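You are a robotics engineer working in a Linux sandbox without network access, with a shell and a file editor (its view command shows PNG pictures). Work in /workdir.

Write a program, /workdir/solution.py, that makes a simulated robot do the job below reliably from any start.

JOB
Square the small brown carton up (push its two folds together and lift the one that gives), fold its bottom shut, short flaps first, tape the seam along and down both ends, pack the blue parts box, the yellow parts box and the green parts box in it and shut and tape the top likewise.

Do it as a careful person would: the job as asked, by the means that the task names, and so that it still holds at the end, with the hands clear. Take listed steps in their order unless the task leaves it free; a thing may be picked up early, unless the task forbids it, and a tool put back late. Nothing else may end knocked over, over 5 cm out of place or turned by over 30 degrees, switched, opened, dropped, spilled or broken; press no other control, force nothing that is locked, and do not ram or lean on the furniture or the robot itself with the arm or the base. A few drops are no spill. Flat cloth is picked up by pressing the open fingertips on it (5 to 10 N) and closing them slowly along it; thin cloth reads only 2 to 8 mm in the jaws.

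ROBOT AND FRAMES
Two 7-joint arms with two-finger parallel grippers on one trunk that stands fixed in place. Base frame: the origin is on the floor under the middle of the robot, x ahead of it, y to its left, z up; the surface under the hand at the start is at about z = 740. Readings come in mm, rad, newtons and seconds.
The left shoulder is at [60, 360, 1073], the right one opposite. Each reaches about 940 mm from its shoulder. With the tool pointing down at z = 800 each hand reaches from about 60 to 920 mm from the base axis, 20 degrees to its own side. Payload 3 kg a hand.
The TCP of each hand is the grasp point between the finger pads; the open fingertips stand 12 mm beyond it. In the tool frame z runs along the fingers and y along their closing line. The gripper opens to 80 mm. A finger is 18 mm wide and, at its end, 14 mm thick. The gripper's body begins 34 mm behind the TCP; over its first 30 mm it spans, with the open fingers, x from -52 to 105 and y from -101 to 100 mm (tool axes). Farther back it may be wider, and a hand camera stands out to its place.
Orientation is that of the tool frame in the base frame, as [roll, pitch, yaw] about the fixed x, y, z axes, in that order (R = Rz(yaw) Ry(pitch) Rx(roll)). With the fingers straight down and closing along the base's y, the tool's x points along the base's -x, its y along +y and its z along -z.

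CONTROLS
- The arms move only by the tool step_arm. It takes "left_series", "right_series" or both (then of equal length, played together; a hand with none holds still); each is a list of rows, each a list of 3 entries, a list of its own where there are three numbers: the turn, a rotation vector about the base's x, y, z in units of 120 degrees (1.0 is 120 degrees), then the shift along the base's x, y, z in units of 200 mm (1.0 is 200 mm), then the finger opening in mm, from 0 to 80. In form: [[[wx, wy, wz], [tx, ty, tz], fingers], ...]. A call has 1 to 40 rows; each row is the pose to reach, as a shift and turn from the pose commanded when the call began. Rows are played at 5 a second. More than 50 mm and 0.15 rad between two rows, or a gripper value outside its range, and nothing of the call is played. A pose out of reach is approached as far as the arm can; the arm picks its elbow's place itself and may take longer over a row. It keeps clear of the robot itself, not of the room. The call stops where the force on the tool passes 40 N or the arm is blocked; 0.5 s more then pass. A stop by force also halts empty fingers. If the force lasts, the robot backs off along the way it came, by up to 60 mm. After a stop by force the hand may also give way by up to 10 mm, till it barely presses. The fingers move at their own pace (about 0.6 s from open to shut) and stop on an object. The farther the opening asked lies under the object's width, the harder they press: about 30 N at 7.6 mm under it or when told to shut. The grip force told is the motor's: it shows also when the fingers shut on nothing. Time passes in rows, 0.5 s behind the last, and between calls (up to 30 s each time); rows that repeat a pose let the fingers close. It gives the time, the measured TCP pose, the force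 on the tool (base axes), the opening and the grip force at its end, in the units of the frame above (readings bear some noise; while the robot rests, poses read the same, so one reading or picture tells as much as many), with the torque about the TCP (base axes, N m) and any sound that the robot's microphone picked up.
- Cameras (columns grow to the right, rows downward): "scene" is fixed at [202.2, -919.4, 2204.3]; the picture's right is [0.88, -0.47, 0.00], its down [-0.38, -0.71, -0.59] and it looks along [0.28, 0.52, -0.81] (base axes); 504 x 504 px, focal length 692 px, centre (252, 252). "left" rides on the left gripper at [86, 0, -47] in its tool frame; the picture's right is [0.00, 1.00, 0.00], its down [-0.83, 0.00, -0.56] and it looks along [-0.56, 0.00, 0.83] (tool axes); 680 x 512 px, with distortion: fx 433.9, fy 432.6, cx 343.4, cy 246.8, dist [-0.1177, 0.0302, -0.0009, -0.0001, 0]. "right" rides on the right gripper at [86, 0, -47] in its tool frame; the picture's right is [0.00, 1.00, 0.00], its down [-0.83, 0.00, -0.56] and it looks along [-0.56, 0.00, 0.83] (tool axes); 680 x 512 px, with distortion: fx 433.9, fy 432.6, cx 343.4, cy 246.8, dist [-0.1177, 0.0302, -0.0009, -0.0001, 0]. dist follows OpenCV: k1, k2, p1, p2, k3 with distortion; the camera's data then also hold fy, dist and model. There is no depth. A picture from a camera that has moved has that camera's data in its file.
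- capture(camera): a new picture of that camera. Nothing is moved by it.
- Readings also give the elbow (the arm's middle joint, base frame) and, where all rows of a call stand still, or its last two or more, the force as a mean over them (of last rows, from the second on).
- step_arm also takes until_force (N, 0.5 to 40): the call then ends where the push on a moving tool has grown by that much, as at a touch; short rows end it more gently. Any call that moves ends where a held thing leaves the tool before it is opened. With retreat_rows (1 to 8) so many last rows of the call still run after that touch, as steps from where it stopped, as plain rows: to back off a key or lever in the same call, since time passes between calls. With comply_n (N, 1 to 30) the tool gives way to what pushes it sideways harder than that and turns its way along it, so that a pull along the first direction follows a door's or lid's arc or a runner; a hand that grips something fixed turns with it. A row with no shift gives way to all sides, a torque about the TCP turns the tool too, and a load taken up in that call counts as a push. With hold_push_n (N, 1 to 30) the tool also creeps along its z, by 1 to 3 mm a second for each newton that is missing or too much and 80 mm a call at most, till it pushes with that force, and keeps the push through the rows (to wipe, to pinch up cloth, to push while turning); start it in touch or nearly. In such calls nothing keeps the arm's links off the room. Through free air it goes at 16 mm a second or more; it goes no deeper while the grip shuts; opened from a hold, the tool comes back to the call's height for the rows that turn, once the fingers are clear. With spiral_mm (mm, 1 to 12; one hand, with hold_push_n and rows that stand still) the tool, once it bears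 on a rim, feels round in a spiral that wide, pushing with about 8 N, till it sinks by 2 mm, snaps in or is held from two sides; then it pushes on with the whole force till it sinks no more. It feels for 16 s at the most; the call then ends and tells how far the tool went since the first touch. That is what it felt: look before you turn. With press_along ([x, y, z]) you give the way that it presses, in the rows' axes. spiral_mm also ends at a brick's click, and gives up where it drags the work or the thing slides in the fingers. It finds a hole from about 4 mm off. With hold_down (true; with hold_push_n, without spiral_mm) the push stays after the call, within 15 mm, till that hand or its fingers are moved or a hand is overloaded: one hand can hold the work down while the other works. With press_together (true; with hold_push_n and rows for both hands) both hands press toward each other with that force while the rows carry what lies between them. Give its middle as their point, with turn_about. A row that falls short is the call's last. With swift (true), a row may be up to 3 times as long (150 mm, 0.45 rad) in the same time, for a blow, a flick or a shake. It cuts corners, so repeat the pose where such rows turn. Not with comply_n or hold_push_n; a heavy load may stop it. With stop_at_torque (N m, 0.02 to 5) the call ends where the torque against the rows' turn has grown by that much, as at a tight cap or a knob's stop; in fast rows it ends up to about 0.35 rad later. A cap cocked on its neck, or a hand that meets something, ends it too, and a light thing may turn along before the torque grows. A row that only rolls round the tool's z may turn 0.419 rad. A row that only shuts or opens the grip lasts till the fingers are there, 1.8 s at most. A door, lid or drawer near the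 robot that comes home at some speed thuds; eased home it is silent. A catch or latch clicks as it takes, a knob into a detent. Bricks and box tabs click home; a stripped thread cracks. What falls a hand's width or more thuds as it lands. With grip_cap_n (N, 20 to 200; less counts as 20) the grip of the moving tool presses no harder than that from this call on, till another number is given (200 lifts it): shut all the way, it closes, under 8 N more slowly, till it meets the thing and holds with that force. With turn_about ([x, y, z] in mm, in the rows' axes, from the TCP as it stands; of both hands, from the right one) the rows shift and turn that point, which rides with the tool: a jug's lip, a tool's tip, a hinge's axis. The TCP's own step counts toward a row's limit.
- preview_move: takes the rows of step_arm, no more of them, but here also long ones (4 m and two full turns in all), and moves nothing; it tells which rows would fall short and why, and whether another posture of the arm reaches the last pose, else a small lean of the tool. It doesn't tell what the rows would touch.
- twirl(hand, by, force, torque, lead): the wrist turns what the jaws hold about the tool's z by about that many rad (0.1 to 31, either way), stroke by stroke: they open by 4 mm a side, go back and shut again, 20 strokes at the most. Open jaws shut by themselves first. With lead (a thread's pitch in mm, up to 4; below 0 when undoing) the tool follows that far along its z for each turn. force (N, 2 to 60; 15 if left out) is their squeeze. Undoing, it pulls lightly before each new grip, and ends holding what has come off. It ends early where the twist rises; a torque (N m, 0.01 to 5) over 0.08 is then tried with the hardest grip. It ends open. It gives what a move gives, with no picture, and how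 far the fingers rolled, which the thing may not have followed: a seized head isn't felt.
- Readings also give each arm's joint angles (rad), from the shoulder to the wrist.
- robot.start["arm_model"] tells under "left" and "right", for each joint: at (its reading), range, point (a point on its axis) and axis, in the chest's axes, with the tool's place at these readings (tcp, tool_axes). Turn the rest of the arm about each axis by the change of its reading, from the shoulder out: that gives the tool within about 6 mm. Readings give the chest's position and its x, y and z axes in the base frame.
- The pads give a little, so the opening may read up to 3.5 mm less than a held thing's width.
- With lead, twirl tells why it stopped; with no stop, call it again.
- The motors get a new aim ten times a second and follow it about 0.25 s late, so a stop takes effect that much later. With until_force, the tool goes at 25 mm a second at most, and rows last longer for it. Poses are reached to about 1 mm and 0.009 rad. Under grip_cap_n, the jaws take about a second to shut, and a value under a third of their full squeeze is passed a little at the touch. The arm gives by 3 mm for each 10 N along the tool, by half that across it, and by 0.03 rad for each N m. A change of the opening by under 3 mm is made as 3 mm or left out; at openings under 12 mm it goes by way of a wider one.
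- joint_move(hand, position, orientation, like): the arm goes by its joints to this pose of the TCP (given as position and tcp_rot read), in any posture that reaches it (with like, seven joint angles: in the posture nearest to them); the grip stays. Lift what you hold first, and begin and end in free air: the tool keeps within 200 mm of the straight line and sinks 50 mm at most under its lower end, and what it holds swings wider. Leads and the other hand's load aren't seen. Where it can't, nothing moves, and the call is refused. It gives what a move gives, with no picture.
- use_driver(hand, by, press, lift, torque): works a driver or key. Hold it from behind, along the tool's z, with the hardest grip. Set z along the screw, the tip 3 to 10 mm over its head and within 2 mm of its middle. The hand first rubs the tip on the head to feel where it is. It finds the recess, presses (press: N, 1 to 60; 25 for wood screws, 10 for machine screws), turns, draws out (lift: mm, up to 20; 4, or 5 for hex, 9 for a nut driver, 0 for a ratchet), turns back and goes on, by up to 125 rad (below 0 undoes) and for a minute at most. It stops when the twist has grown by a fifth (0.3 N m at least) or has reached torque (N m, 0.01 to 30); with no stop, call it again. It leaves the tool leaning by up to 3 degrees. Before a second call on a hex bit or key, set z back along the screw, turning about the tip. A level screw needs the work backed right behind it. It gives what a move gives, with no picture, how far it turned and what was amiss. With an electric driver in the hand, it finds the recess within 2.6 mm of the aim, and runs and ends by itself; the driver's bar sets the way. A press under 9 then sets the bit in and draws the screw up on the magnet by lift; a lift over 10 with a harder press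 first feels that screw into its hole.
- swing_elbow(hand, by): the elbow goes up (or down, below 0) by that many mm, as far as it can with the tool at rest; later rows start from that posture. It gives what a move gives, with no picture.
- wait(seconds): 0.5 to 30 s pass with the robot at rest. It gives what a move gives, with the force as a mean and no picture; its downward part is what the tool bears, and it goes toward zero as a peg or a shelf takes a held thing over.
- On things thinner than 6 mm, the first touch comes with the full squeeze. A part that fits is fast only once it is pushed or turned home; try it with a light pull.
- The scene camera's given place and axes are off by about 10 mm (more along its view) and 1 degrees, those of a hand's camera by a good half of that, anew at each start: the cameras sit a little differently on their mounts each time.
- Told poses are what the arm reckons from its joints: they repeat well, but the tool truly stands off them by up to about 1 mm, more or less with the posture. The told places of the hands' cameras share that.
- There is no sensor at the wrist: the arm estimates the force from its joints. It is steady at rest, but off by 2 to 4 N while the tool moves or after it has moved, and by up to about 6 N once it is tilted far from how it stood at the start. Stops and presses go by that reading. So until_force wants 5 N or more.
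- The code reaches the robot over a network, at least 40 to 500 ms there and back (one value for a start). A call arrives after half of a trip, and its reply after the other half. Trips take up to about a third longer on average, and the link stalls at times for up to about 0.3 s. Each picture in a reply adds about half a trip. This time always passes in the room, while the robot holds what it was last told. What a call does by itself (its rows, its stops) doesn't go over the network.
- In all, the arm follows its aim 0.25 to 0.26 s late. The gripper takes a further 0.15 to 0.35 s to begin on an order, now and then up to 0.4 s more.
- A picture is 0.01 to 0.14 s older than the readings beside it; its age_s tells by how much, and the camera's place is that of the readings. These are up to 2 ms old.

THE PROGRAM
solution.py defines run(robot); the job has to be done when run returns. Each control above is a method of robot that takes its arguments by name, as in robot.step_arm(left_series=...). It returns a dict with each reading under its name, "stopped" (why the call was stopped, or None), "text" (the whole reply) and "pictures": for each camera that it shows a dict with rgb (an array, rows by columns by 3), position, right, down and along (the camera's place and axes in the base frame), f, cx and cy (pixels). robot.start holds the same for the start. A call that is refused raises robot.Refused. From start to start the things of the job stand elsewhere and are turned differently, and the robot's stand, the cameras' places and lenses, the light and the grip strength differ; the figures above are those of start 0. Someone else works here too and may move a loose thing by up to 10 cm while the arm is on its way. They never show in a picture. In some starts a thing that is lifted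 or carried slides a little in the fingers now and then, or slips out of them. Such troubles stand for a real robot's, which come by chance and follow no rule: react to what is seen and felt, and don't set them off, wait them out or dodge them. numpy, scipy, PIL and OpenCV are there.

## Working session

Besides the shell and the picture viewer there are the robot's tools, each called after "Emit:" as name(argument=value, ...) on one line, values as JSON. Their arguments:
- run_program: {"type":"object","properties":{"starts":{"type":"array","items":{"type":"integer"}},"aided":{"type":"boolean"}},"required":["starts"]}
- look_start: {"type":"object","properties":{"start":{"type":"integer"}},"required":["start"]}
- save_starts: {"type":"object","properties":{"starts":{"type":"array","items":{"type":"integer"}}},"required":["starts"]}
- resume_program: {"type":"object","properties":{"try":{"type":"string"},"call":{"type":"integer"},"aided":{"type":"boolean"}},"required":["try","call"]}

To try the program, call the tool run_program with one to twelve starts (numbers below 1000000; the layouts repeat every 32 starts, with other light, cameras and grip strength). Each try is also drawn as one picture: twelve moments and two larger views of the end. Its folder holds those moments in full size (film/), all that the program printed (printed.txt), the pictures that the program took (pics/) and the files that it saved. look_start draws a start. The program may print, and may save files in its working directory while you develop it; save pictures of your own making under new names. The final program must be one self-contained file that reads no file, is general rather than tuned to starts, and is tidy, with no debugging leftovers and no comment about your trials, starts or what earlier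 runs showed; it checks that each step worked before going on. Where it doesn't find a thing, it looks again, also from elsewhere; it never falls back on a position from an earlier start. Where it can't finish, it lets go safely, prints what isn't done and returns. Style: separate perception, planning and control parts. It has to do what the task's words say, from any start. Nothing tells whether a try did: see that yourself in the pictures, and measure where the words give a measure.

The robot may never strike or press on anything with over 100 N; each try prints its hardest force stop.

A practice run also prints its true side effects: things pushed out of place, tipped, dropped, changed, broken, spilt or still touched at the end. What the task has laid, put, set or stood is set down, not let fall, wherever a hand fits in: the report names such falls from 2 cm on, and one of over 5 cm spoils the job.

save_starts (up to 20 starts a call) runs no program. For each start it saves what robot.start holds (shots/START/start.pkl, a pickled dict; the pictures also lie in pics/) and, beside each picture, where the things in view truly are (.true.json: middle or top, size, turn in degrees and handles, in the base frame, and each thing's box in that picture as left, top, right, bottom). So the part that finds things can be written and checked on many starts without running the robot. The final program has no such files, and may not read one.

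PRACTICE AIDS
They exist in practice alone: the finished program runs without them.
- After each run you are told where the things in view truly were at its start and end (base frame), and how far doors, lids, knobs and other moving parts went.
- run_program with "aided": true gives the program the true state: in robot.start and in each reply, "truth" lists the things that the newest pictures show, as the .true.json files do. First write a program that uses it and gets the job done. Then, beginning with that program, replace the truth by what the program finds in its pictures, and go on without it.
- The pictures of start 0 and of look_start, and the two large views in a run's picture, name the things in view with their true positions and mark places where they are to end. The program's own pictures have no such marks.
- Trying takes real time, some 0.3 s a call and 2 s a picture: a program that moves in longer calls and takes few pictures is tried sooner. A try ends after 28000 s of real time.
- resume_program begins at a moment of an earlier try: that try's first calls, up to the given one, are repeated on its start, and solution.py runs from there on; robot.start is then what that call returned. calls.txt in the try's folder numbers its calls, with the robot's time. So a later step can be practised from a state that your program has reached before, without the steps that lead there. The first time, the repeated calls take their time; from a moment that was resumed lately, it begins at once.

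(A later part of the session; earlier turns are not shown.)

```bash
cd /workdir; cat src/4_plan.py; cat dev/plantest.py
```

```text
# ======================================================================================
# Planning
# ======================================================================================

STATION_XY, STATION_YAW = (670.0, -210.0), 80.0
PARKED = {'left': Pose((480, 380, 1080), spin=-20), 'right': Pose((450, -560, 1080))}
PARKED_JOINTS = {'left': (0.0, -0.39, -0.04, 2.46, -0.02, 1.08, -0.38), 'right': (-0.47, -0.34, 0.0, 2.41, 0.0, 1.07, -0.47)}


# Poses of the left and the right hand from which the whole table is seen, and shifts of them for another look.
SURVEY = [(Pose((500, 110, 1080)), Pose((500, -260, 1080))),
          (Pose((560, 40, 1030), spin=25), Pose((520, -520, 1080), spin=10)),
          (Pose((520, 280, 1070), spin=-30), Pose((600, -340, 1040), spin=-50)),
          (Pose((640, 240, 1060), spin=-85), Pose((650, -520, 1060), spin=75)),
          (Pose.leaning((690, 170, 1040), -30, 15, -140), Pose.leaning((720, -420, 1040), 20, 15, 135)),
          (Pose.leaning((690, 90, 1050), 0, 34, -180), Pose.leaning((690, -300, 1050), 0, 34, 180))]
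SURVEY_SHIFTS = (vec(0, 0, 0), vec(-30, -90, 30), vec(-10, 90, 10))


def station(rim, opening=88, flaps=(0, 0, 0, 0)):
    return Carton((*STATION_XY, rim), STATION_YAW, opening, flaps)


def headroom(carton):
    """The height from which on a hand, and a parts box in it, pass over the carton."""
    if carton.p[2] == TABLE:
        return TABLE + 160 + 90 * sin(carton.opening)
    return carton.p[2] + 155


# The gun as discs (middle, radius, height), and where the right hand comes near it (x, y, height of its underside).
GUN_DISCS = [(GUN_HUB, 58, 54), (vec(178, -33, 0), 16, 54)] + [(x * X, 10, 43) for x in range(-114, 14, 12)]
SQUARING_ZONES = [((-95, 115), (-345, -280), 50), ((-20, 40), (-422, -345), 45), ((-30, 50), (-335, -290), 0)]
CLAMP_ZONES = [((-200, -80), (-35, 35), 20)]


def gun_room(gun, frame, zones):
    """How much room the lying gun leaves to some zones of a frame."""
    gaps = []
    for (middle, radius, height), (x, y, underside) in itertools.product(GUN_DISCS, zones):
        if height > underside:
            spot, (low, high) = frame.local(gun.points(middle))[:2], np.transpose([x, y])
            gaps.append(np.linalg.norm(spot - np.clip(spot, low, high)) - radius)
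    return min(gaps)


def squaring_place(flat, gun):
    """Where the flat carton has to lie: its bottom flaps out over the table's edge, its right fold clear of the gun."""
    hinge = flat.points((-WALL_HEIGHT / 2, LEFT_FOLD, 0))[0]
    if 570 < hinge < 600 and abs(flat.yaw) < 7 and -310 < flat.p[1] < 20 and gun_room(gun, flat, SQUARING_ZONES) > 7:
        return flat
    places = [Frame((588 + WALL_HEIGHT / 2, y, TABLE), 0) for y in range(-300, 11, 10)]
    return min(places, key=lambda place: abs(place.p[1] - flat.p[1]) + 20 * max(16 - gun_room(gun, place, SQUARING_ZONES), 0))


def slide_pose(flat, above):
    """The right hand's pose with its open fingers on the middle of the flat carton."""
    return flat.pose((0, -85, 13.3 + above), by=TIP)


def squaring_pose(flat, angle):
    """The right hand's pose that keeps the right fold pressed in while the tube is open by `angle`."""
    inward = np.interp(angle, [2, 8, 12, 30, 41, 60, 90], [15, 15, 11, 11, 6, 5, 5])
    down = np.interp(angle, [2, 41, 90], [3.3, 4, 7])
    return flat.pose((10, -131 - SHORT_WALL * cos(angle) + inward, 18.9 + SHORT_WALL * sin(angle) - down), spin=90)


def stop_pose(flat, angle):
    """The left hand's pose that backs the left fold, giving room to the rising wall."""
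    room = max(0, np.interp(angle, [60, 90], [43, 48]) - 49 / np.tan(np.radians(angle)))
    return flat.pose((-10, LEFT_FOLD + 6 + room, np.interp(angle, [50, 60], [13.4, 15])), -90, 1.5, -90)


def prop_pose(lying, angle, clear=0.0):
    """The left hand's pose that folds the lying tube's left bottom flap in by `angle`."""
    hinge = vec(-WALL_HEIGHT / 2, HALF_LENGTH, 61)
    face = hinge + 60 * vec(-cos(angle), -sin(angle), 0) + clear * vec(-sin(angle), cos(angle), 0)
    return lying.pose(face + 14 * Y, 0, 86, -180, by=TIP)


def pinch_pose(centre, pitch, yaw, back=0.0):
    """The left hand's pose on the back bottom flap of a tube that is pitched from standing to lying."""
    grasp = vec(HALF_WIDTH, 50, WALL_HEIGHT / 2 + LONG_HINGE + FLAP - 23 + back)
    return Pose.leaning(centre + turn(yaw * Z) @ turn(-pitch * Y) @ grasp, yaw, pitch, yaw - 90)


def watch_pose(carton, hand):
    """A pose from which the hand's camera sees the standing carton's flaps and one of its long walls."""
    return carton.pose((280, 20, 210), -180, 70, 0) if hand == 'left' else carton.pose((-135, 0, 265), 0, 55, -180)


def short_flap_pose(carton, end, angle, above=0.0):
    """The right hand's pose with its shut fingers on the edge of a short flap."""
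    if angle <= 90:
        reach = FLAP + above - np.interp(angle, [15, 40, 60], [4, 1, 0])
        along, up = reach * sin(angle), reach * cos(angle) + CARD / 2 * sin(angle)
    else:
        along, up = (FLAP - 14) * sin(angle) + 14, (FLAP - 14) * cos(angle) + CARD / 2
    return carton.pose((-25, end * (HALF_LENGTH - along), up), 0, 10, -180, by=TIP_FAR_SIDE)


def short_hold_pose(carton, up):
    """The right hand's pose with an open finger on each short flap, leaning clear of the left long flap."""
    return carton.pose((-11, 0, up + CARD / 2), 0, 28, -180, by=TIP_FAR_SIDE)


def long_flap_pose(carton, side, angle, above=0.0):
    """The left hand's pose with its shut fingers on the edge of a long flap, at the near end."""
    reach = FLAP + above - np.interp(angle, [15, 40, 60], [5, 2, 0])
    across = HALF_WIDTH - (reach - 4) * sin(angle)
    up = LONG_HINGE + reach * cos(angle) + CARD / 2 * sin(angle)
    return carton.pose((side * across, 95, up), -90, 70, -270, by=TIP_FAR_SIDE)


def long_hold_pose(carton, up):
    """The left hand's pose with an open finger on each long flap, at the near end."""
    return carton.pose((0, 88, up + LONG_HINGE + CARD / 2), -90, 70, -270, by=TIP_FAR_SIDE)


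def side_hold_pose(carton, up):
    """The left hand's pose on the shut left flap, beside the way of the gun."""
    return carton.pose((62, 30, up + LONG_HINGE + CARD / 2), -180, 55, -180, by=TIP_CAMERA_SIDE)


# The roller's way: its middle along the seam and up, and the slope of the gun's handle. It leads
# up the far wall, along the seam and down the near wall, and swings wide of the two corners.
# On the walls it goes ever deeper, which keeps the push up as the handle turns in the jaws.
GUN_WAITS = Pose((580, -500, 1000))
TAPE_START = (-158, -62, 86)
UP_FAR_WALL = [(-128, -62, 86), (-121, -34, 86), (-116, -6, 86)]
OVER_FAR_CORNER = [(-134, -1, 87), (-134, 14, 89), (-126, 22, 90), (-114, 22, 90), (-114, 15, 90)]
SEAM_MIDDLE, SEAM_END = (0, 15, 90), (121, 15, 90)
OVER_NEAR_CORNER = [(131, 21, 88), (144, 19, 80), (146, 10, 45), (144, -2, 30)]
DOWN_NEAR_WALL = [(130, -4, 22), (127, -30, 22), (124, -54, 22)]
TEAR_OFF = [(160, -56, 45), (215, -40, 72)]


SEAM_SPOTS = np.array([(0, y, LONG_HINGE + CARD) for y in range(-110, 111, 10)], float)


def tail_spots(end):
    return np.array([(0, end * (HALF_LENGTH + CARD / 2), -down) for down in range(8, 33, 3)], float)


def tail_view_way(carton, end):
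    """The right hand's way to where its camera sees the tape on an end wall."""
    if end > 0:
        return [Pose((600, -400, 1100), spin=20), Pose((470, -220, 1080)), Pose.leaning(vec(*carton.points((0, HALF_LENGTH, 0))[:2], carton.p[2]) + (-80, -30, 50), 0, 25, 0)]
    return [Pose((640, -420, 1100), spin=20), Pose((780, -400, 1050), spin=120), Pose.leaning((835, -380, carton.p[2] + 60), 110, 15, 125)]


def gun_way(carton, marks):
    """The right hand's poses that take the gun's roller through these marks."""
    spots = [vec(*marks[0])]
    for a, b in zip(np.array(marks, float), np.array(marks[1:], float)):
        count = int(np.ceil(max(np.linalg.norm(b[:2] - a[:2]) / (4 if max(a[1], b[1]) < 10 else 7), abs(b[2] - a[2]) / 4)))
        spots += list(np.linspace(a, b, count + 1)[1:])
    return [carton.pose((0, along, up), 0, 90, -90 - slope, by=ROLLER) for along, up, slope in spots]


CLAMP_DEPTH, CLAMP_LEAN, CLAMP_SQUEEZE = 75.0, 78.0, 9.0


def clamp_poses(centre, yaw, rolled, clear, lean):
    """Both hands' poses on the long walls of a carton that has been rolled over by `rolled`.

    Leaning hands bear on the upper edges of their fingertips.
    """
    frame, wall = Frame(centre, yaw), HALF_WIDTH + CARD / 2 + clear
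    by, up = (TIP, 0) if lean == 90 else (TIP_CAMERA_SIDE if rolled > 90 else TIP_FAR_SIDE, 9)
    return {'left': frame.pose((wall, 0, up), -180, lean, -180 + rolled, by=by),
            'right': frame.pose((-wall, 0, up), 0, lean, -rolled, by=by)}


def together(steps):
    return {hand: [step[hand] for step in steps] for hand in HANDS}


GRASP_DEPTH, GRASP_OFFSET = 7.0, 7.0
HAND_MIDDLE = 26.5


def grasp_pose(box, spin, above=0.0):
    return Pose(box.p + (box.size[2] - GRASP_DEPTH + above) * Z - GRASP_OFFSET * vec(-cos(spin), -sin(spin), 0), spin=spin)


# How far along the seam, and with what roll, the hand gets to either end of the carton that it
# nearly fills. Rolled toward the far end, the forearm would soon meet the near flap.
PACKING = {1: (26.0, 14.0), -1: (-18.0, -3.0), 0: (0.0, 2.0)}


def packing_pose(carton, height, along, roll):
    """The right hand's pose in the open carton; `height` is over the table."""
    return carton.pose((HAND_MIDDLE, along, TABLE + height - carton.p[2]), 90, roll, 0)


def drag_pose(hand, box, point, above):
    """A pose with the shut fingers on top of a box that is taken to `point`, leaning as far as it takes to reach the box."""
    out = (box.p - SHOULDERS[hand])[:2]
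    lean, nearer = np.interp(np.hypot(*out), [740, 880], [8, 42]), np.clip(np.hypot(*out) - 876, 0, 19)
    frame = Frame(point + (box.size[2] + above) * Z, heading(out))
    return frame.pose((-nearer, 0, 0), 0, lean, -180 if hand == 'left' else 180, by=TIP_FAR_SIDE)


SHOULDERS = {'left': vec(60, 360, 0), 'right': vec(60, -360, 0)}
MIDDLE_SPIN = {'left': -59.0, 'right': 59.0}
UPRIGHT_REACH, LEANING_REACH = 778.0, 912.0
HAND_OUTLINE = np.array([(x, side * y, 0) for x, y in ((-105, 30), (-70, 30), (-29, 102), (29, 102), (52, 45), (0, 60))
                         for side in (1, -1)], float) + GRASP_OFFSET * X
LEANING_OUTLINE = np.array([(x, y, 0) for x in (-220, -140, -60, 20) for y in (-102, 0, 102)], float)
FINGER_MARKS = np.array([(x, side * y, 0) for x in (-16, 0, 16) for y in (35, 46) for side in (1, -1)], float)


class Room:
    """How far places on the table are from a set of outlines."""

    def __init__(self, outlines, taken=None):
        self.distance = map_distances(outlines, taken)

    def around(self, places, yaws, shape):
        """The room left round the points of a shape that is put at each place with each yaw."""
        c, s = cos(yaws)[..., None], sin(yaws)[..., None]
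        turned = np.stack([c * shape[:, 0] - s * shape[:, 1], s * shape[:, 0] + c * shape[:, 1]], -1)
        cells = np.clip(map_cells(places[..., None, :2] + turned), 0, np.subtract(MAP_SHAPE, 1))
        return self.distance[cells[..., 0], cells[..., 1]].min(-1)


class BoxPlanner:
    """Finds the fewest drags and lifts that get the parts boxes to where the hands can take them.

    `lying` and `standing` are the outlines of what is low and what is tall on the table now,
    `needed` those of the room that later steps need, and `later` that of the carton to be packed.
    """

    def __init__(self, clutter, lying, standing, needed, later):
        behind, brink = rectangle((905, 1200), 900), rectangle((0, BRINK), 900)
        self.clutter, self.fixed = clutter, [*lying, *standing, brink]
        self.tall, self.tall_later = Room([*standing, behind]), Room([later, behind])
        self.upright, self.upright_later = Room(standing), Room([later])
        self.needed, self.known = Room(needed), {}
        self.places = np.array([(x, y, TABLE) for x in range(584, 880, 12) for y in range(-150, 340, 12)], float)

    def spins(self, hand, places, yaws, tall):
        """The spin with which the hand can take a box from above; not a number where it cannot."""
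        out = places - SHOULDERS[hand]
        middle = heading(out) + MIDDLE_SPIN[hand]
        first = middle + wrap(yaws - middle, 180)
        spins = np.full(np.shape(first), np.nan)
        for spin in (first - np.copysign(180, first - middle), first):
            fits = (abs(spin - middle) < 148) & (tall.around(places, spin, HAND_OUTLINE) > 10)
            spins = np.where(fits & (np.hypot(out[..., 0], out[..., 1]) < UPRIGHT_REACH), spin, spins)
        return spins

    @staticmethod
    def reaches(hand, places, upright):
        """Whether the hand, leaning away from its shoulder, gets on top of a box at each place."""
        out = places - SHOULDERS[hand]
        return (np.hypot(out[..., 0], out[..., 1]) < LEANING_REACH) & (upright.around(places, heading(out), LEANING_OUTLINE) > 8)

    def steps_left(self, places, yaws, size):
        """How many more moves a box at each place needs before the right hand can pack it; over 2 if it cannot stay there."""
        can = lambda hand, tall: ~np.isnan(self.spins(hand, places, yaws, tall))
        aside = self.needed.around(places, yaws, over_rectangle(*size[:2] / 2)) > 4
        return np.select([aside & can('right', self.tall_later), aside & can('left', self.tall_later),
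                          aside & self.reaches('left', places, self.upright_later),
                          can('left', self.tall) | can('right', self.tall)], [0, 1, 2, 3], 4)

    def room(self, boxes, colour):
        return Room(self.fixed + [box.outline() for other, box in boxes.items() if other != colour], self.clutter)

    def fingers_fit(self, boxes, colour):
        box = boxes[colour]
        others = Room([other.outline() for name, other in boxes.items() if name != colour], self.clutter)
        return others.around(box.p, np.array(box.yaw), FINGER_MARKS) > 4

    def need(self, boxes, colour):
        box = boxes[colour]
        steps = int(self.steps_left(box.p, np.array(box.yaw), box.size))
        return steps if self.fingers_fit(boxes, colour) else max(steps, 2)

    def prospects(self, yaw, size):
        """For a box with this yaw at each of the places: the steps left, and the hands that can put it there."""
        key = round(yaw), size[1]
            yaws = np.full(len(self.places), yaw)
            shifted = [self.places + 8 * way for way in (X, -X, Y, -Y)]
            self.known[key] = (np.max([self.steps_left(places, yaws, size) for places in shifted], 0),
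                               {hand: ~np.isnan(self.spins(hand, self.places, yaws, self.tall)) for hand in HANDS})

    def some_move(self, boxes, colour, liking):
        """The best move of one box, as (cost, kind, hand, the box afterwards), given a liking for one direction."""
        box, room, places = boxes[colour], self.room(boxes, colour), self.places
        outline = over_rectangle(*box.size[:2] / 2)
        reach = lambda hand, p: np.linalg.norm((p - SHOULDERS[hand])[..., :2], axis=-1)
        takers = [hand for hand in HANDS if not np.isnan(self.spins(hand, box.p, np.array(box.yaw), self.tall))]
        options = []
        if takers and self.fingers_fit(boxes, colour):
            options += [('lift', hand, yaw, self.prospects(yaw, box.size)[1][hand])
                       for hand in takers for yaw in np.arange(0.0, 180, 30)]
        else:
            way = box.p + np.linspace(0.1, 1, 8)[:, None, None] * (places - box.p)
            squeeze = min(9, room.around(box.p, np.array(box.yaw), outline) - 3)
            free = room.around(way, np.array(box.yaw), outline).min(0) > max(squeeze, 1)
            options += [('drag', hand, box.yaw, free & (reach(hand, places) < max(reach(hand, box.p), 860)) & self.reaches(hand, places, self.upright))
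                        for hand in HANDS if self.reaches(hand, box.p, self.upright)]
        found = []
        for kind, hand, yaw, fits in options:
            gaps = room.around(places, np.array(yaw), outline)
            cost = np.where(fits & (gaps > 11), np.interp(gaps, [11, 25, 45], [1.9, 1.25, 1]), np.inf)
            cramped = room.around(places, np.array(yaw), FINGER_MARKS) < 8
            rank = cost + self.prospects(yaw, box.size)[0] + cramped + (places - box.p) @ liking
            best = rank.argmin()
            found.append((rank[best], (cost[best], kind, hand, Box(places[best], yaw, box.size))))
        rank, move = min(found, key=lambda entry: entry[0], default=(np.inf, None))
        return move if np.isfinite(rank) else None

    def plan(self, boxes, allowed):
        """Moves, as (colour, kind, hand, box), after which no box needs more steps than it is allowed."""
        dice, best, least = np.random.default_rng(0), None, 18.0
        for attempt in range(400):
            state, moves, spent = dict(boxes), [], 0.0
            for _ in range(12):
                needs = {colour: self.need(state, colour) for colour in state}
                over = [colour for colour, most in allowed.items() if needs[colour] > most]
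                if not over and spent + 0.9 * sum(needs.values()) < least:
                    best, least = moves, spent + 0.9 * sum(needs.values())
                if not over or spent + len(over) > least:
                    break
                colour = dice.choice(over if dice.random() < 0.65 else list(state))
                move = self.some_move(state, colour, np.append(dice.normal(0, 1 / 300, 2), 0))
                if move:
                    state[colour], spent = move[3], spent + move[0]
                    moves.append((colour, *move[1:]))
            if best is not None and attempt >= 20 * len(best):
                return best
        raise Trouble('there is no way to get the parts boxes within reach')


def footprint(carton, margin):
    return carton.points(rectangle(HALF_WIDTH + margin, HALF_LENGTH + margin))


def clamp_room(carton):
    """The room beside the carton that the left hand needs to turn it over."""
    return carton.points(rectangle((HALF_WIDTH + 35, HALF_WIDTH + 112), 36))


def clearing_planner(clutter, flat, place):
    """The planner for the time when the carton still lies flat, and is to be squared up at `place`."""
    outline, carton = rectangle(138, (RIGHT_FOLD, LEFT_FOLD)), station(RIM_BOTTOM_UP)
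    needed = [hull(flat.points(outline), place.points(outline)), place.points(rectangle((-250, 25), (0, 190))),
              place.points(rectangle((0, 150), (0, 150))), footprint(carton, 30), clamp_room(carton.moved((-5, -14, 0)))]
    return BoxPlanner(clutter, [flat.points(outline)], [], needed, footprint(carton, 8))


def turning_planner(clutter, carton):
    goal = station(RIM_UPRIGHT)
    needed = [clamp_room(carton), hull(footprint(carton, 15), footprint(goal, 15))]
    return BoxPlanner(clutter, [], [footprint(carton, 4)], needed, footprint(goal, 8))


def packing_planner(clutter, carton):
    return BoxPlanner(clutter, [], [footprint(carton, 4)], [], footprint(carton, 4))
import sys,time,pickle; sys.path.insert(0,'/workdir/dev')
for f in ('1_base','2_ctrl','4_plan'): exec(compile(open(f'/workdir/src/{f}.py').read(),f,'exec'))
from lay import things
G=pickle.load(open('/workdir/dev/guns.pkl','rb'))
S=0.42; W,H=400,225; im=np.full((H*8,W*4,3),255,np.uint8); COL=dict(blue=(255,0,0),yellow=(0,190,220),green=(0,150,0))
seed=int(sys.argv[1]); rng=np.random.default_rng(seed); L=list(map(int,sys.argv[2:])) or range(32)
for s in L:
    T=things(s); o=np.array([(s%4)*W,(s//4)*H]); px=lambda p:(o+np.array([(480-p[1])*S,(1030-p[0])*S])).astype(int)
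    poly=lambda P,col,t=1:cv2.polylines(im,[np.array([px(p) for p in P])],True,col,t)
    c=T['small brown carton']; flat=Carton((*c['centre'][:2],740),c['yaw']+90,2); gun=Frame((G[s][0]-10,G[s][1],769),G[s][2] if abs(G[s][2])<40 else 5)
    boxes={k:Box((*T[k+' parts box']['centre'][:2],740),T[k+' parts box']['yaw'],BOX) for k in COLOURS}
    sh=380-T.get('red button',{'centre':[0,380]})['centre'][1]
    outl=[Frame((x,y-sh,0),a).points(rectangle(u,v)) for x,y,a,u,v in ((640,380,0,14,14),(765,360,5,56,25),(633,459,0,14,20),(699,465,0,11,15),(695,545,0,7,9),(620,555,0,14,14),(791,517,0,40,88))]+[rectangle((925,1100),900)]
    clutter=Room(outl).distance==0
    for P in outl[:-1]: poly(P,(100,100,100))
    if seed:
        k=rng.choice(COLOURS); free=Room([b.outline() for n,b in boxes.items() if n!=k]+[flat.points(rectangle(138,(RIGHT_FOLD,LEFT_FOLD))),rectangle((0,540),900)],clutter)
        for _ in range(50):
            a=rng.uniform(0,360); b=Box(boxes[k].p+rng.uniform(60,100)*vec(cos(a),sin(a),0),boxes[k].yaw,BOX)
            if free.around(b.p,np.array(b.yaw),over_rectangle(55,26))>12 and b.p[0]<870: boxes[k]=b; break
    place=squaring_place(flat,gun)
    poly(place.points(rectangle(138,(0,120))),(40,90,140)); poly(footprint(station(0),0),(255,180,255)); cv2.rectangle(im,o,o+(W,H),(0,0,0))
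    for k,b in boxes.items(): poly(b.outline(),COL[k])
    t=time.time(); line=f'{s:2d} y{place.p[1]:.0f} '
    def do(planner,allowed,thick):
        global line
        for n in range(6):
            plan=planner.plan(boxes,allowed)
            if not plan: return
            for k,kind,hand,b in plan:
                line+=f'{k[0]}:{kind[0]}{hand[0]} '
                b=Box(b.p+np.r_[rng.normal(0,1.5,2),0],b.yaw+rng.normal(0,2 if kind=='drag' else 1),b.size)
                cv2.line(im,px(boxes[k].p),px(b.p),COL[k]); boxes[k]=b
                if thick: poly(b.outline(),COL[k],2)
            line+='. '
        line+='LOOP '
    try:
        do(clearing_planner(clutter,flat,place),dict.fromkeys(COLOURS,2),True); line+='| '
        do(turning_planner(clutter,Frame((680,-220,923),76)),dict.fromkeys(COLOURS,2),True); line+='| '
        for k in COLOURS: do(packing_planner(clutter,station(0)),{k:0},False); del boxes[k]; line+='/ '
    except Trouble as e: line+='FAIL'
    print(line,f'{time.time()-t:.0f}s',flush=True); cv2.putText(im,str(s),o+(3,14),0,.5,(0,0,0))
cv2.imwrite(f'/tmp/p{seed}.png',im)
```

```bash
cd /workdir; cat src/5_job.py
```

```text
# ======================================================================================
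# The job
# ======================================================================================

SHUT = dict.fromkeys(range(4), 90)
PATIENCE = 12


class Job:
    """Does whichever step the carton's state calls for. Each step ends with a look at what it has done."""

    def __init__(self, robot):
        self.arms = Arms(robot)
        self.eyes = Eyes(robot, self.arms)
        self.carton = self.gun = self.gun_home = self.clutter = None
        self.boxes, self.packed, self.taped = dict.fromkeys(COLOURS), {}, set()
        self.unsure = True
        self.put_down = None

    def run(self):
        troubles = 0
        while troubles < PATIENCE and (step := self.next_step()):
            try:
                step()
            except Trouble as trouble:
                print(f'Trouble in {step.__name__}: {trouble}.')
                troubles += 1
                self.let_go()
        self.let_go()
        left = self.not_done()
        print('Not done: ' + '; '.join(left) + '.' if left else 'Done.')

    def next_step(self):
        if self.unsure:
            return self.look_round
        rim, flaps = self.carton.p[2], self.carton.flaps
        if rim == TABLE:
            return self.square_up if self.carton.opening < 65 else self.stand_up
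        if rim == RIM_UPRIGHT and self.boxes:
            return self.pack
        if rim in self.taped:
            return self.turn_over if rim == RIM_BOTTOM_UP else None
        if min(flaps[1::2]) < 52 and max(flaps[::2]) < 25:
            return self.fold_short
        return self.fold_long if min(flaps[::2]) < 25 else self.tape_seam

    def not_done(self):
        squared = self.carton is not None and self.carton.opening > 65
        steps = {'squaring the carton up': squared, 'shutting and taping its bottom': RIM_BOTTOM_UP in self.taped,
                 **{f'packing the {colour} parts box': colour in self.packed for colour in COLOURS},
                 'shutting and taping its top': RIM_UPRIGHT in self.taped}
        return [step for step, done in steps.items() if not done]

    def let_go(self):
        """Put down what is held and take both hands out of the way."""
        arms, put_down = self.arms, self.put_down
        self.put_down, self.unsure = None, True
        for action in [put_down] * bool(put_down) + [lambda hand=hand: self.withdraw(hand) for hand in HANDS[::-1]]:
            try:
                action()
            except Trouble as trouble:
                print(f'Trouble in letting go: {trouble}.')

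    def withdraw(self, hand):
        here = self.arms.aim[hand]
        if here.p[2] < self.headroom():
            self.arms.move(**{hand: here + -50 * here.R[:, 2]}, step=15)
        self.park(hand)

    # ---- Getting about ----

    def headroom(self):
        return headroom(self.carton) if self.carton else TABLE + 160

    def high_way(self, hand, pose):
        here = self.arms.aim[hand]
        return [here + max(self.headroom() - here.p[2], 0) * Z, pose + max(self.headroom() - pose.p[2], 0) * Z, pose]

    def park(self, *hands):
        arms = self.arms
        away = [hand for hand in hands if np.linalg.norm(arms.aim[hand].p - PARKED[hand].p) > 10]
        if away:
            arms.move(**{hand: self.high_way(hand, PARKED[hand]) for hand in away})
        for hand in away:
            arms.take_posture(hand, PARKED_JOINTS[hand])

    def hover(self, hand, pose):
        """Bring a hand over its work by a high way, with the other one parked."""
        self.park(HANDS[1 - HANDS.index(hand)])
        self.arms.move(**{hand: self.high_way(hand, pose)})

    def turned_like(self, hand, pose):
        here = self.arms.aim[hand]
        return abs(here.spin - pose.spin) < 30 and np.linalg.norm(here.swing - pose.swing) < 50

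    # ---- Looking ----

    def look_round(self):
        """Find all things anew, from further places if need be."""
        views, raised = [], 0 if self.carton is None else 80
        for shift in SURVEY_SHIFTS:
            for left, right in SURVEY:
                self.arms.move(left=left + (shift + raised * Z), right=right + (shift + raised * Z), rest=1)
                views += self.eyes.look(*HANDS)
            views = self.eyes.checked(views)
            carton, gun = find_carton(views, self.carton, RIM_BOTTOM_UP in self.taped), fit_gun(views, self.gun)
            boxes = {colour: fit_box(views, colour, box) for colour, box in self.boxes.items()}
            missing = [name for name, thing in {'carton': carton, 'tape gun': gun, **boxes}.items() if thing is None]
            if not missing:
                break
        else:
            raise Trouble('not found: ' + ', '.join(missing))
        self.carton, self.gun, self.boxes, self.unsure = carton, gun, boxes, False
        if self.clutter is None:
            known = [carton_model(TABLE)(*carton_values(carton))] + [box_blocks(box.size, TABLE, *box.p[:2], box.yaw) for box in boxes.values()]
            self.clutter, self.gun_home = map_clutter(views, np.concatenate(known)), gun
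        self.park(*HANDS)

    def see_carton(self, *hands, guess=None, load=()):
        carton = fit_carton(self.eyes.look(*hands, load=load), guess or self.carton)[1]
        if carton is None:
            raise Trouble('the carton is not as it should be')
        self.carton = carton
        return carton

    def check_carton(self, *hands):
        if not carton_stays(self.eyes.look(*hands), self.carton):
            raise Trouble('the carton has moved')

    def watch(self, *hands):
        """Bring hands to where their cameras see the standing carton."""
        ways = {}
        for hand in hands:
            pose = watch_pose(self.carton, hand)
            if self.turned_like(hand, pose):
                ways[hand] = self.high_way(hand, pose)[::2]
            else:
                self.park(hand)
                ways[hand] = [Pose((560, 230, 1130), spin=-20), pose] if hand == 'left' else [pose]
        self.arms.move(**ways)

    def see_box(self, hand, colour):
        """Look at a parts box again. True if it lies where it was taken to be."""
        box = self.boxes[colour]
        found = fit_box(self.eyes.look(hand), colour, box)
        if found is None:
            self.arms.move(**{hand: self.arms.aim[hand] + 170 * Z})
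            found = fit_box(self.eyes.look(hand), colour, box)
        if found is None:
            raise Trouble(f'the {colour} parts box is not where it was')
        self.boxes[colour] = found
        return np.linalg.norm(found.p - box.p) < 10 and abs(wrap(found.yaw - box.yaw, 180)) < 12 and found.size is box.size

    # ---- Squaring up ----

    def square_up(self):
        place = squaring_place(self.carton, self.gun)
        self.arrange(clearing_planner(self.clutter, self.carton, place), dict.fromkeys(COLOURS, 2))
        self.park(*HANDS)
        if place is self.carton:
            self.push_folds()
            self.prop()
        else:
            self.slide_carton(place)

    def slide_carton(self, place):
        arms, flat = self.arms, self.carton
        arms.move(left=Pose((500, flat.p[1] + 190, 1040), spin=-30), right=[80, slide_pose(flat, 250)])
        flat = self.see_carton(*HANDS)
        arms.move(right=slide_pose(flat, 25))
        self.check_carton('left')
        arms.move(right=slide_pose(flat, 10))
        arms.move(right=slide_pose(flat, -6), step=6, rest=1, touching=True)
        arms.move(right=slide_pose(place, -6) + 2 * unit(place.p - flat.p), step=10, swing=2, rest=1, touching=True)
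        arms.move(right=slide_pose(place, 250))
        self.see_carton(*HANDS, guess=Carton(place.p, place.yaw, flat.opening))

    def push_folds(self):
        """Push the two folds together and lift the right one, which gives."""
        arms, flat = self.arms, self.carton
        wide = lambda above: {'left': stop_pose(flat, flat.opening) + (11 * flat.R[:, 1] + above * Z),
                              'right': squaring_pose(flat, flat.opening) + (-26 * flat.R[:, 1] + above * Z)}
        arms.move(left=[12, wide(110)['left']], right=[30, wide(110)['right']])
        flat = self.see_carton(*HANDS)
        arms.move(**wide(30), step=20)
        self.check_carton(*HANDS)
        arms.move(**wide(8), step=11)
        arms.move(**wide(0), step=2.5)
        arms.move(left=stop_pose(flat, flat.opening), right=squaring_pose(flat, flat.opening), step=4, rest=2, touching=True)
        angles = [angle for angle in (3, 4, 5, 6.5, 8, 10, 12, *range(15, 94, 3), 95, 92, 89.5) if angle > flat.opening]
        arms.move(left=[stop_pose(flat, angle) for angle in angles], right=[squaring_pose(flat, angle) for angle in angles], touching=True)

    def prop(self):
        """Bend one short flap in while the right hand holds the tube square, so that it stays open."""
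        arms, lying = self.arms, Carton(self.carton.p, self.carton.yaw, 89)
        arms.move(left=[lying.pose((-20, 200, 130), spin=-90), 0, lying.pose((-130, 200, 200), 20, 50, -130),
                        lying.pose((-230, 90, 190), 0, 86, -180)])
        self.carton = lying
        lying = self.see_carton('left')
        arms.move(left=[prop_pose(lying, 0, 15) + vec(-50, 0, 60), prop_pose(lying, 0, 15)])
        arms.move(left=[prop_pose(lying, angle, -3) for angle in range(0, 91, 6)], step=6, rest=2, touching=True)
        arms.move(left=[prop_pose(lying, 60, 10), prop_pose(lying, 30, 25), lying.pose((-200, 80, 70), 0, 86, -180),
                        lying.pose((-230, 50, 190), 0, 88, -180)], step=20)
        corner = arms.aim['right']
        arms.move(right=[corner + 9 * Z, corner + vec(0, -15, 45)], step=5)
        arms.move(right=[80, lying.pose((-60, -220, 330), spin=55)])
        self.see_carton(*HANDS, guess=Carton(lying.p, lying.yaw, 85, (0, 42, 0, 0)))

    def stand_up(self):
        """Take the lying tube by its upper bottom flap and stand it on its top flaps."""
        arms, lying = self.arms, self.carton
        centre, yaw = lying.points((0, -SHORT_WALL / 2 * cos(lying.opening), HALF_WIDTH + CARD / 2)), lying.yaw
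        arms.move(left=[40, lying.pose((-230, 50, 190), 0, 88, -180), pinch_pose(centre, 90, yaw, 50)],
                  right=lying.pose((-60, -220, 330), spin=55))
        self.check_carton('right')
        arms.move(left=pinch_pose(centre, 90, yaw), step=15)
        self.put_down = lambda: self.release_flap()
        if not 1.5 < arms.grip('left', 0) < 7:
            raise Trouble('the flap is not in the fingers')
        self.park('right')
        goal = station(RIM_BOTTOM_UP, 82, lying.flaps)
        aloft, middle = vec(560, -190, 935), goal.p - WALL_HEIGHT / 2 * Z
        way = [pinch_pose(centre + 70 * Z, 90, yaw), pinch_pose(aloft, 90, yaw)]
        way += [pinch_pose(aloft, 90 * (1 - t), yaw + (goal.yaw - yaw) * t) for t in np.linspace(0, 1, 22)]
        arms.move(left=way + [pinch_pose(middle + 50 * Z, 0, goal.yaw)], step=20)
        self.carton = goal
        arms.move(left=pinch_pose(middle + 28 * Z, 0, goal.yaw), step=8)
        self.release_flap()
        self.watch(*HANDS)
        self.see_carton(*HANDS)

    def release_flap(self):
        arms, self.put_down = self.arms, None
        if arms.gap('left') > 1.5:
            arms.move(left=arms.aim['left'] + -45 * Z, step=3, touching=True, until_force=5)
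        arms.grip('left', 30)
        arms.move(left=arms.aim['left'] + -50 * arms.aim['left'].R[:, 2])

    # ---- Folding ----

    def fold_short(self):
        """Bend a short flap well past shut, since it springs back."""
        arms, carton = self.arms, self.carton
        end = -1 if carton.flaps[SHORT_FLAP[-1]] < 52 else 1
        self.watch(*HANDS)
        arms.move(right=[0, short_flap_pose(carton, end, 0, 70), short_flap_pose(carton, end, 0, 15)])
        self.check_carton('left')
        arms.move(right=short_flap_pose(carton, end, 0), step=5, rest=1, touching=True)
        arms.move(right=[short_flap_pose(carton, end, angle) for angle in range(4, 121, 4)], rest=2, touching=True)
        arms.move(right=arms.aim['right'] + 140 * Z, step=15)
        arms.opening['right'] = 80
        self.watch(*HANDS)
        self.see_carton(*HANDS, guess=carton.with_flaps({SHORT_FLAP[end]: 75}))

    def bring_left(self, pose):
        """Bring the left hand to a pose over the carton's near end."""
        if not self.turned_like('left', pose):
            self.park('left')
            self.arms.move(left=[Pose((490, 120, 1100), spin=-20), Pose.leaning((470, 0, 1100), 20, 45, -120),
                                 long_flap_pose(self.carton, 1, 0, 40) + 70 * self.carton.R[:, 1]])
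        self.arms.move(left=pose)

    def fold_long(self):
        """Bend a long flap shut; the first one while the right hand holds the short flaps down."""
        arms, carton = self.arms, self.carton
        side = 1 if carton.flaps[LONG_FLAP[1]] < 25 else -1
        out, bend = side * carton.R[:, 0], lambda first, last: [long_flap_pose(carton, side, a) for a in range(first, last + 1, 3)]
        self.watch('right')
        arms.opening['left'] = 0
        self.bring_left(long_flap_pose(carton, side, 0, 35))
        self.check_carton('right')
        if side == 1:
            arms.move(right=[80, short_hold_pose(carton, 110)])
            arms.move(right=short_hold_pose(carton, -2), step=10, rest=1, touching=True)
        arms.move(left=long_flap_pose(carton, side, 0, 15))
        arms.move(left=long_flap_pose(carton, side, 0), step=5, rest=1, touching=True)
        arms.move(left=bend(3, 60), rest=1, touching=True)
        if side == 1:
            arms.move(right=[short_hold_pose(carton, 20) + -8 * out, short_hold_pose(carton, 130) + -20 * out], step=12)
        arms.move(left=bend(63, 90), rest=2, touching=True)
        pressed = arms.aim['left']
        arms.move(left=[pressed + (45 * Z + 15 * out), pressed + (110 * Z + 15 * out)], step=15)
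        self.watch('right')
        self.see_carton(*HANDS, guess=carton.with_flaps({LONG_FLAP[side]: 42, 1: 80, 3: 80}))

    # ---- Taping ----

    def tape_seam(self):
        arms, carton = self.arms, self.carton
        self.watch('right')
        arms.opening['left'] = 80
        self.bring_left(long_hold_pose(carton, 100))
        arms.move(left=long_hold_pose(carton, 75))
        arms.move(left=long_hold_pose(carton, -13), step=6, rest=2, touching=True)
        carton = self.see_carton(*HANDS, guess=carton.with_flaps(SHUT))
        self.take_gun()
        self.lay_tape()
        self.put_gun()
        self.inspect_tape()
        self.taped.add(carton.p[2])

    def see_gun(self):
        """Look at the tape gun again. True if it lies where it was taken to be."""
        gun = self.gun
        found = fit_gun(self.eyes.look('right'), gun)
        if found is None:
            self.arms.move(right=gun.pose((-30, 0, 280)))
            found = fit_gun(self.eyes.look('right'), gun)
        if found is None:
            raise Trouble('the tape gun is not where it was')
        self.gun = found
        return np.linalg.norm(found.p - gun.p) < 8

    def take_gun(self):
        arms = self.arms
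        arms.move(right=[Pose((600, -430, 1080), spin=-20), 60])
        for _ in range(4):
            arms.move(right=[arms.aim['right'] + max(GUN_HEIGHT + 170 - arms.aim['right'].p[2], 0) * Z, self.gun.pose((0, 0, 170))])
            if self.see_gun():
                gun = self.gun
                arms.move(right=gun.pose((0, 0, 45)), step=35)
                if self.see_gun():
                    self.gun = gun
                    break
        else:
            raise Trouble('the tape gun does not stay where it is')
        arms.move(right=self.gun.pose((0, 0, 0)), step=25)
        self.put_down = self.put_gun
        if abs(arms.grip('right', 0) - 22) > 3:
            raise Trouble('the tape gun is not in the fingers')
        arms.move(right=[self.gun.pose((0, 0, 80)), GUN_WAITS], step=25)

    def lay_tape(self):
        arms, carton, done = self.arms, self.carton, [TAPE_START]

        def roll(*marks):
            arms.move(right=gun_way(carton, [done[-1], *marks]), rest=1, touching=True)
            done.extend(marks)

        start = gun_way(carton, done)[0]
        arms.move(right=[Pose.leaning((680, -420, 1120), 80, 60, -55), start + 130 * Z, start], step=25, swing=5, rest=1)
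        self.eyes.look('right')
        roll(UP_FAR_WALL[0])
        roll(*UP_FAR_WALL[1:])
        roll(*OVER_FAR_CORNER)
        roll(SEAM_MIDDLE)
        self.eyes.look('left', 'right')
        arms.move(left=long_hold_pose(carton, 30) + 30 * carton.R[:, 1], step=10)
        arms.move(left=[Pose.leaning(carton.points((170, 130, 110)), 0, 25, -150), side_hold_pose(carton, 70), side_hold_pose(carton, 15)])
        arms.move(left=side_hold_pose(carton, -12), step=5, rest=1, touching=True)
        roll(SEAM_END)
        roll(*OVER_NEAR_CORNER, DOWN_NEAR_WALL[0])
        roll(*DOWN_NEAR_WALL[1:])
        roll(*TEAR_OFF)
        arms.move(right=[arms.aim['right'] + vec(0, -60, 130), Pose.leaning((520, -440, 1130), 80, 50, -70), GUN_WAITS], step=30, swing=6)
        self.eyes.look('right')
        arms.move(left=[side_hold_pose(carton, 20), side_hold_pose(carton, 120) + 60 * carton.R[:, 0]], step=15)

    def put_gun(self):
        arms, gun, self.put_down = self.arms, self.gun, None
        if arms.aim['right'].p[2] > GUN_HEIGHT + 20:
            if np.linalg.norm(arms.aim['right'].swing) > 20:
                arms.move(right=[arms.aim['right'] + 100 * Z, GUN_WAITS + 130 * Z, GUN_WAITS], step=25, swing=5)
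            arms.move(right=[gun.pose((0, 0, 80)), gun.pose((0, 0, 15))], step=30, swing=6)
            arms.move(right=gun.pose((0, 0, -1)), step=4, rest=1, touching=True)
        arms.grip('right', 60)
        arms.move(right=gun.pose((0, 0, 170)))
        self.gun = fit_gun(self.eyes.look('right'), gun) or gun

    def inspect_tape(self):
        """See that the flaps stay shut by themselves, and that the tape runs along the seam and down both ends."""
        arms = self.arms
        self.park(*HANDS)
        self.watch(*HANDS)
        views = self.eyes.look(*HANDS)
        carton = fit_carton(views, self.carton.with_flaps(SHUT))[1]
        if carton is None:
            raise Trouble('the flaps have not stayed shut')
        self.carton = carton
        shares = [tape_shows(views, carton, SEAM_SPOTS)]
        self.park('left')
        for end in (-1, 1):
            way = tail_view_way(carton, end)
            arms.move(right=way)
            shares.append(tape_shows(self.eyes.look('right'), carton, tail_spots(end)))
            arms.move(right=way[-2::-1])
        if min(shares) < 0.8:
            raise Trouble('the tape does not reach all the way')

    # ---- Turning over ----

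    def turn_over(self):
        """Clamp the carton between both hands, roll it over and stand it on its taped bottom."""
        arms, goal = self.arms, station(RIM_UPRIGHT)
        self.arrange(turning_planner(self.clutter, self.carton), dict.fromkeys(COLOURS, 2))
        self.park(*HANDS)
        carton = self.carton
        centre, yaw = carton.p - CLAMP_DEPTH * Z, carton.yaw
        wide = clamp_poses(centre + 130 * Z, yaw, 0, 70, CLAMP_LEAN)
        arms.move(left=[80, Pose((560, 200, 1100), spin=-60), wide['left']], right=[0, Pose((620, -450, 1080)), wide['right']])
        self.check_carton(*HANDS)
        arms.move(**together([clamp_poses(centre + up * Z, yaw, 0, clear, CLAMP_LEAN) for up, clear in ((60, 25), (0, 12))]), step=20)
        arms.move(**clamp_poses(centre, yaw, 0, -CLAMP_SQUEEZE, CLAMP_LEAN), step=4, rest=2, touching=True)
        self.check_clamp()
        aloft, down = vec(*goal.p[:2], 940), goal.p + (CLAMP_DEPTH - WALL_HEIGHT) * Z
        clamp = lambda point, yaw, rolled, lean: clamp_poses(point, yaw, rolled, -CLAMP_SQUEEZE, lean)
        arms.move(**together([clamp(centre + t * (aloft - centre), yaw + t * (goal.yaw - yaw), 0, np.interp(t, [0.2, 1], [CLAMP_LEAN, 90]))
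                              for t in np.linspace(0, 1, 11)[1:]]), rest=1, touching=True)
        self.check_clamp()
        arms.move(**together([clamp(aloft, goal.yaw, rolled, 90) for rolled in range(5, 181, 5)]), rest=1, touching=True)
        self.carton = goal
        self.check_clamp()
        arms.move(**together([clamp(aloft + t * (down + 15 * Z - aloft), goal.yaw, 180, np.interp(t, [0, 0.7], [90, CLAMP_LEAN]))
                              for t in np.linspace(0, 1, 13)[1:]]), rest=1, touching=True)
        arms.move(**clamp(down - Z, goal.yaw, 180, CLAMP_LEAN), step=3, rest=1, touching=True)
        arms.move(**clamp_poses(down, goal.yaw, 180, 15, CLAMP_LEAN), step=4)
        arms.move(**together([clamp_poses(down + up * Z, goal.yaw, 180, clear, CLAMP_LEAN) for up, clear in ((50, 45), (210, 70))]))
        self.see_carton(*HANDS)
        arms.move(left=PARKED['left'] + 20 * Z, right=Pose((600, -380, 1100), spin=-60))
        self.park(*HANDS)

    def check_clamp(self):
        across = unit(self.arms.aim['left'].p - self.arms.aim['right'].p)
        if (self.arms.lag('left') - self.arms.lag('right')) @ across < CLAMP_SQUEEZE:
            raise Trouble('the carton is not between the hands')

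    # ---- The parts boxes ----

    def arrange(self, planner, allowed):
        """Move parts boxes until none needs more steps to be packed than it is allowed."""
        for _ in range(6):
            moves = planner.plan(self.boxes, allowed)
            if not moves:
                return
            all(self.drag_box(colour, hand, goal) if kind == 'drag' else self.lift_box(colour, hand, goal, planner)
                for colour, kind, hand, goal in moves)
        raise Trouble('the parts boxes do not stay where they are put')

    def approach(self, hand, colour, pose_at, heights):
        """Come down over a parts box, with a look at each height. True if it has stayed where it was."""
        for above in heights:
            pose = pose_at(self.boxes[colour], above)
            if above == heights[0]:
                self.hover(hand, pose)
            else:
                self.arms.move(**{hand: pose}, step=35)
            if not self.see_box(hand, colour):
                return False
        return True

    def pick(self, hand, colour, planner):
        arms, box = self.arms, self.boxes[colour]
        spin = float(planner.spins(hand, box.p, np.array(box.yaw), planner.tall))
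        grasp = lambda box, above=0: grasp_pose(box, spin + wrap(box.yaw - spin, 180), above)
        arms.opening[hand] = box.size[1] + 14
        if not self.approach(hand, colour, grasp, (130, 35)):
            return False
        taken = grasp(self.boxes[colour])
        arms.move(**{hand: taken}, step=12, rest=1)
        self.put_down = lambda: self.set_box(hand, taken, box.size)
        arms.grip(hand, 0)
        self.check_hold(hand, box.size)
        return True

    def check_hold(self, hand, size):
        if abs(self.arms.gap(hand) - size[1]) > 5:
            raise Trouble('the parts box is not in the fingers')

    def set_box(self, hand, pose, size):
        arms, self.put_down = self.arms, None
        if np.linalg.norm(arms.aim[hand].p - pose.p) > 30:
            arms.move(**{hand: self.high_way(hand, pose + 15 * Z)}, step=30)
        arms.move(**{hand: pose + -0.5 * Z}, step=4, rest=1, touching=True)
        arms.grip(hand, size[1] + 14)
        arms.move(**{hand: pose + 130 * Z})

    def lift_box(self, colour, hand, goal, planner):
        arms = self.arms
        if not self.pick(hand, colour, planner):
            return False
        start, end = arms.aim[hand], grasp_pose(goal, float(planner.spins(hand, goal.p, np.array(goal.yaw), planner.tall)))
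        between = [start.blend(end, share) for share in np.linspace(0, 1, 20)]
        cramped = min(planner.tall.around(pose.p, np.array(pose.spin), HAND_OUTLINE) for pose in between) < 3
        up = (self.headroom() - start.p[2] if cramped else 60) * Z
        arms.move(**{hand: [start + up, end + up, end + 15 * Z]}, step=30)
        self.eyes.look(hand)
        self.check_hold(hand, goal.size)
        self.set_box(hand, end, goal.size)
        self.boxes[colour] = goal
        return self.see_box(hand, colour)

    def drag_box(self, colour, hand, goal):
        arms = self.arms
        arms.opening[hand] = 0.0
        back = lambda box, above: -0.35 * (above - 12) * unit((box.p - SHOULDERS[hand]) * (1, 1, 0))
        if not self.approach(hand, colour, lambda box, above: drag_pose(hand, box, box.p, above) + back(box, above), (110, 12)):
            return False
        box = self.boxes[colour]
        arms.move(**{hand: drag_pose(hand, box, box.p, -3)}, step=4, rest=1, touching=True)
        arms.move(**{hand: drag_pose(hand, box, goal.p + 3 * unit(goal.p - box.p), -3)}, step=9, rest=1, touching=True)
        arms.move(**{hand: drag_pose(hand, box, goal.p, 110)}, step=30)
        self.boxes[colour] = goal
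        return self.see_box(hand, colour)

    def pack(self):
        """Lay the next parts box in the carton: the first two go to its ends, the last one between them."""
        arms, colour, end = self.arms, next(iter(self.boxes)), (1, -1, 0)[len(self.packed)]
        planner = packing_planner(self.clutter, self.carton)
        self.arrange(planner, {colour: 0})
        if not self.pick('right', colour, planner):
            return
        size, (along, roll) = self.boxes[colour].size, PACKING[end]
        rest = CARD + (size[2] - GRASP_DEPTH) * cos(roll) + size[1] / 2 * sin(abs(roll)) + 2.7 * (end < 0)
        arms.move(right=self.high_way('right', packing_pose(self.carton, 285, roll, roll)), step=30)
        self.watch('left')
        self.check_hold('right', size)
        carton = self.see_carton(*HANDS, load=[held_box_blocks(arms.measured('right'), size)])
        arms.move(right=packing_pose(carton, 245, roll, roll))
        way = [packing_pose(carton, 110, roll, roll), packing_pose(carton, rest + 14, along, roll)]
        if arms.move(right=way, step=5, rest=1, touching=True, until_force=10):
            raise Trouble('something is in the way in the carton')
        arms.move(right=packing_pose(carton, rest - 1, along, roll), step=3, rest=1, touching=True, until_force=8)
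        self.put_down = None
        arms.grip('right', size[1] + 16)
        arms.move(right=packing_pose(carton, rest + 36, along - 4 * end, roll), step=10, touching=True)
        if end:
            self.push_to_end(end)
        arms.move(right=[packing_pose(carton, 85, 0, 0), packing_pose(carton, 250, 0, 0), carton.pose((50, 0, 215), 180, 18, 0)], step=20)
        views = self.eyes.look(*HANDS)
        self.carton = fit_carton(views, carton)[1] or carton
        box = fit_box(views[1:], colour, Box(carton.points((20, 85 * end, 0)), carton.yaw, size), TABLE + 2 * CARD)
        if box is None:
            raise Trouble(f'the {colour} parts box is not in the carton')
        self.packed[colour] = box
        del self.boxes[colour]

    def push_to_end(self, end):
        """Go down beside the box that was just laid in, and shove it to the carton's end by opening the fingers."""
        arms, carton, beside = self.arms, self.carton, PACKING[-end]
        arms.move(right=[0, packing_pose(carton, 78, *beside)], step=8, swing=4, rest=2, touching=True)
        arms.move(right=packing_pose(carton, 52, *beside), step=6, touching=True)
        way = [packing_pose(carton, 48, 4 * -end, 3), packing_pose(carton, 42, 9 * end, 2)]
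        way += [item for opening in range(10, 81, 10) for item in (opening, way[-1])]
        arms.move(right=way, step=5, swing=3, rest=2, touching=True)


def run(robot):
    Job(robot).run()
```

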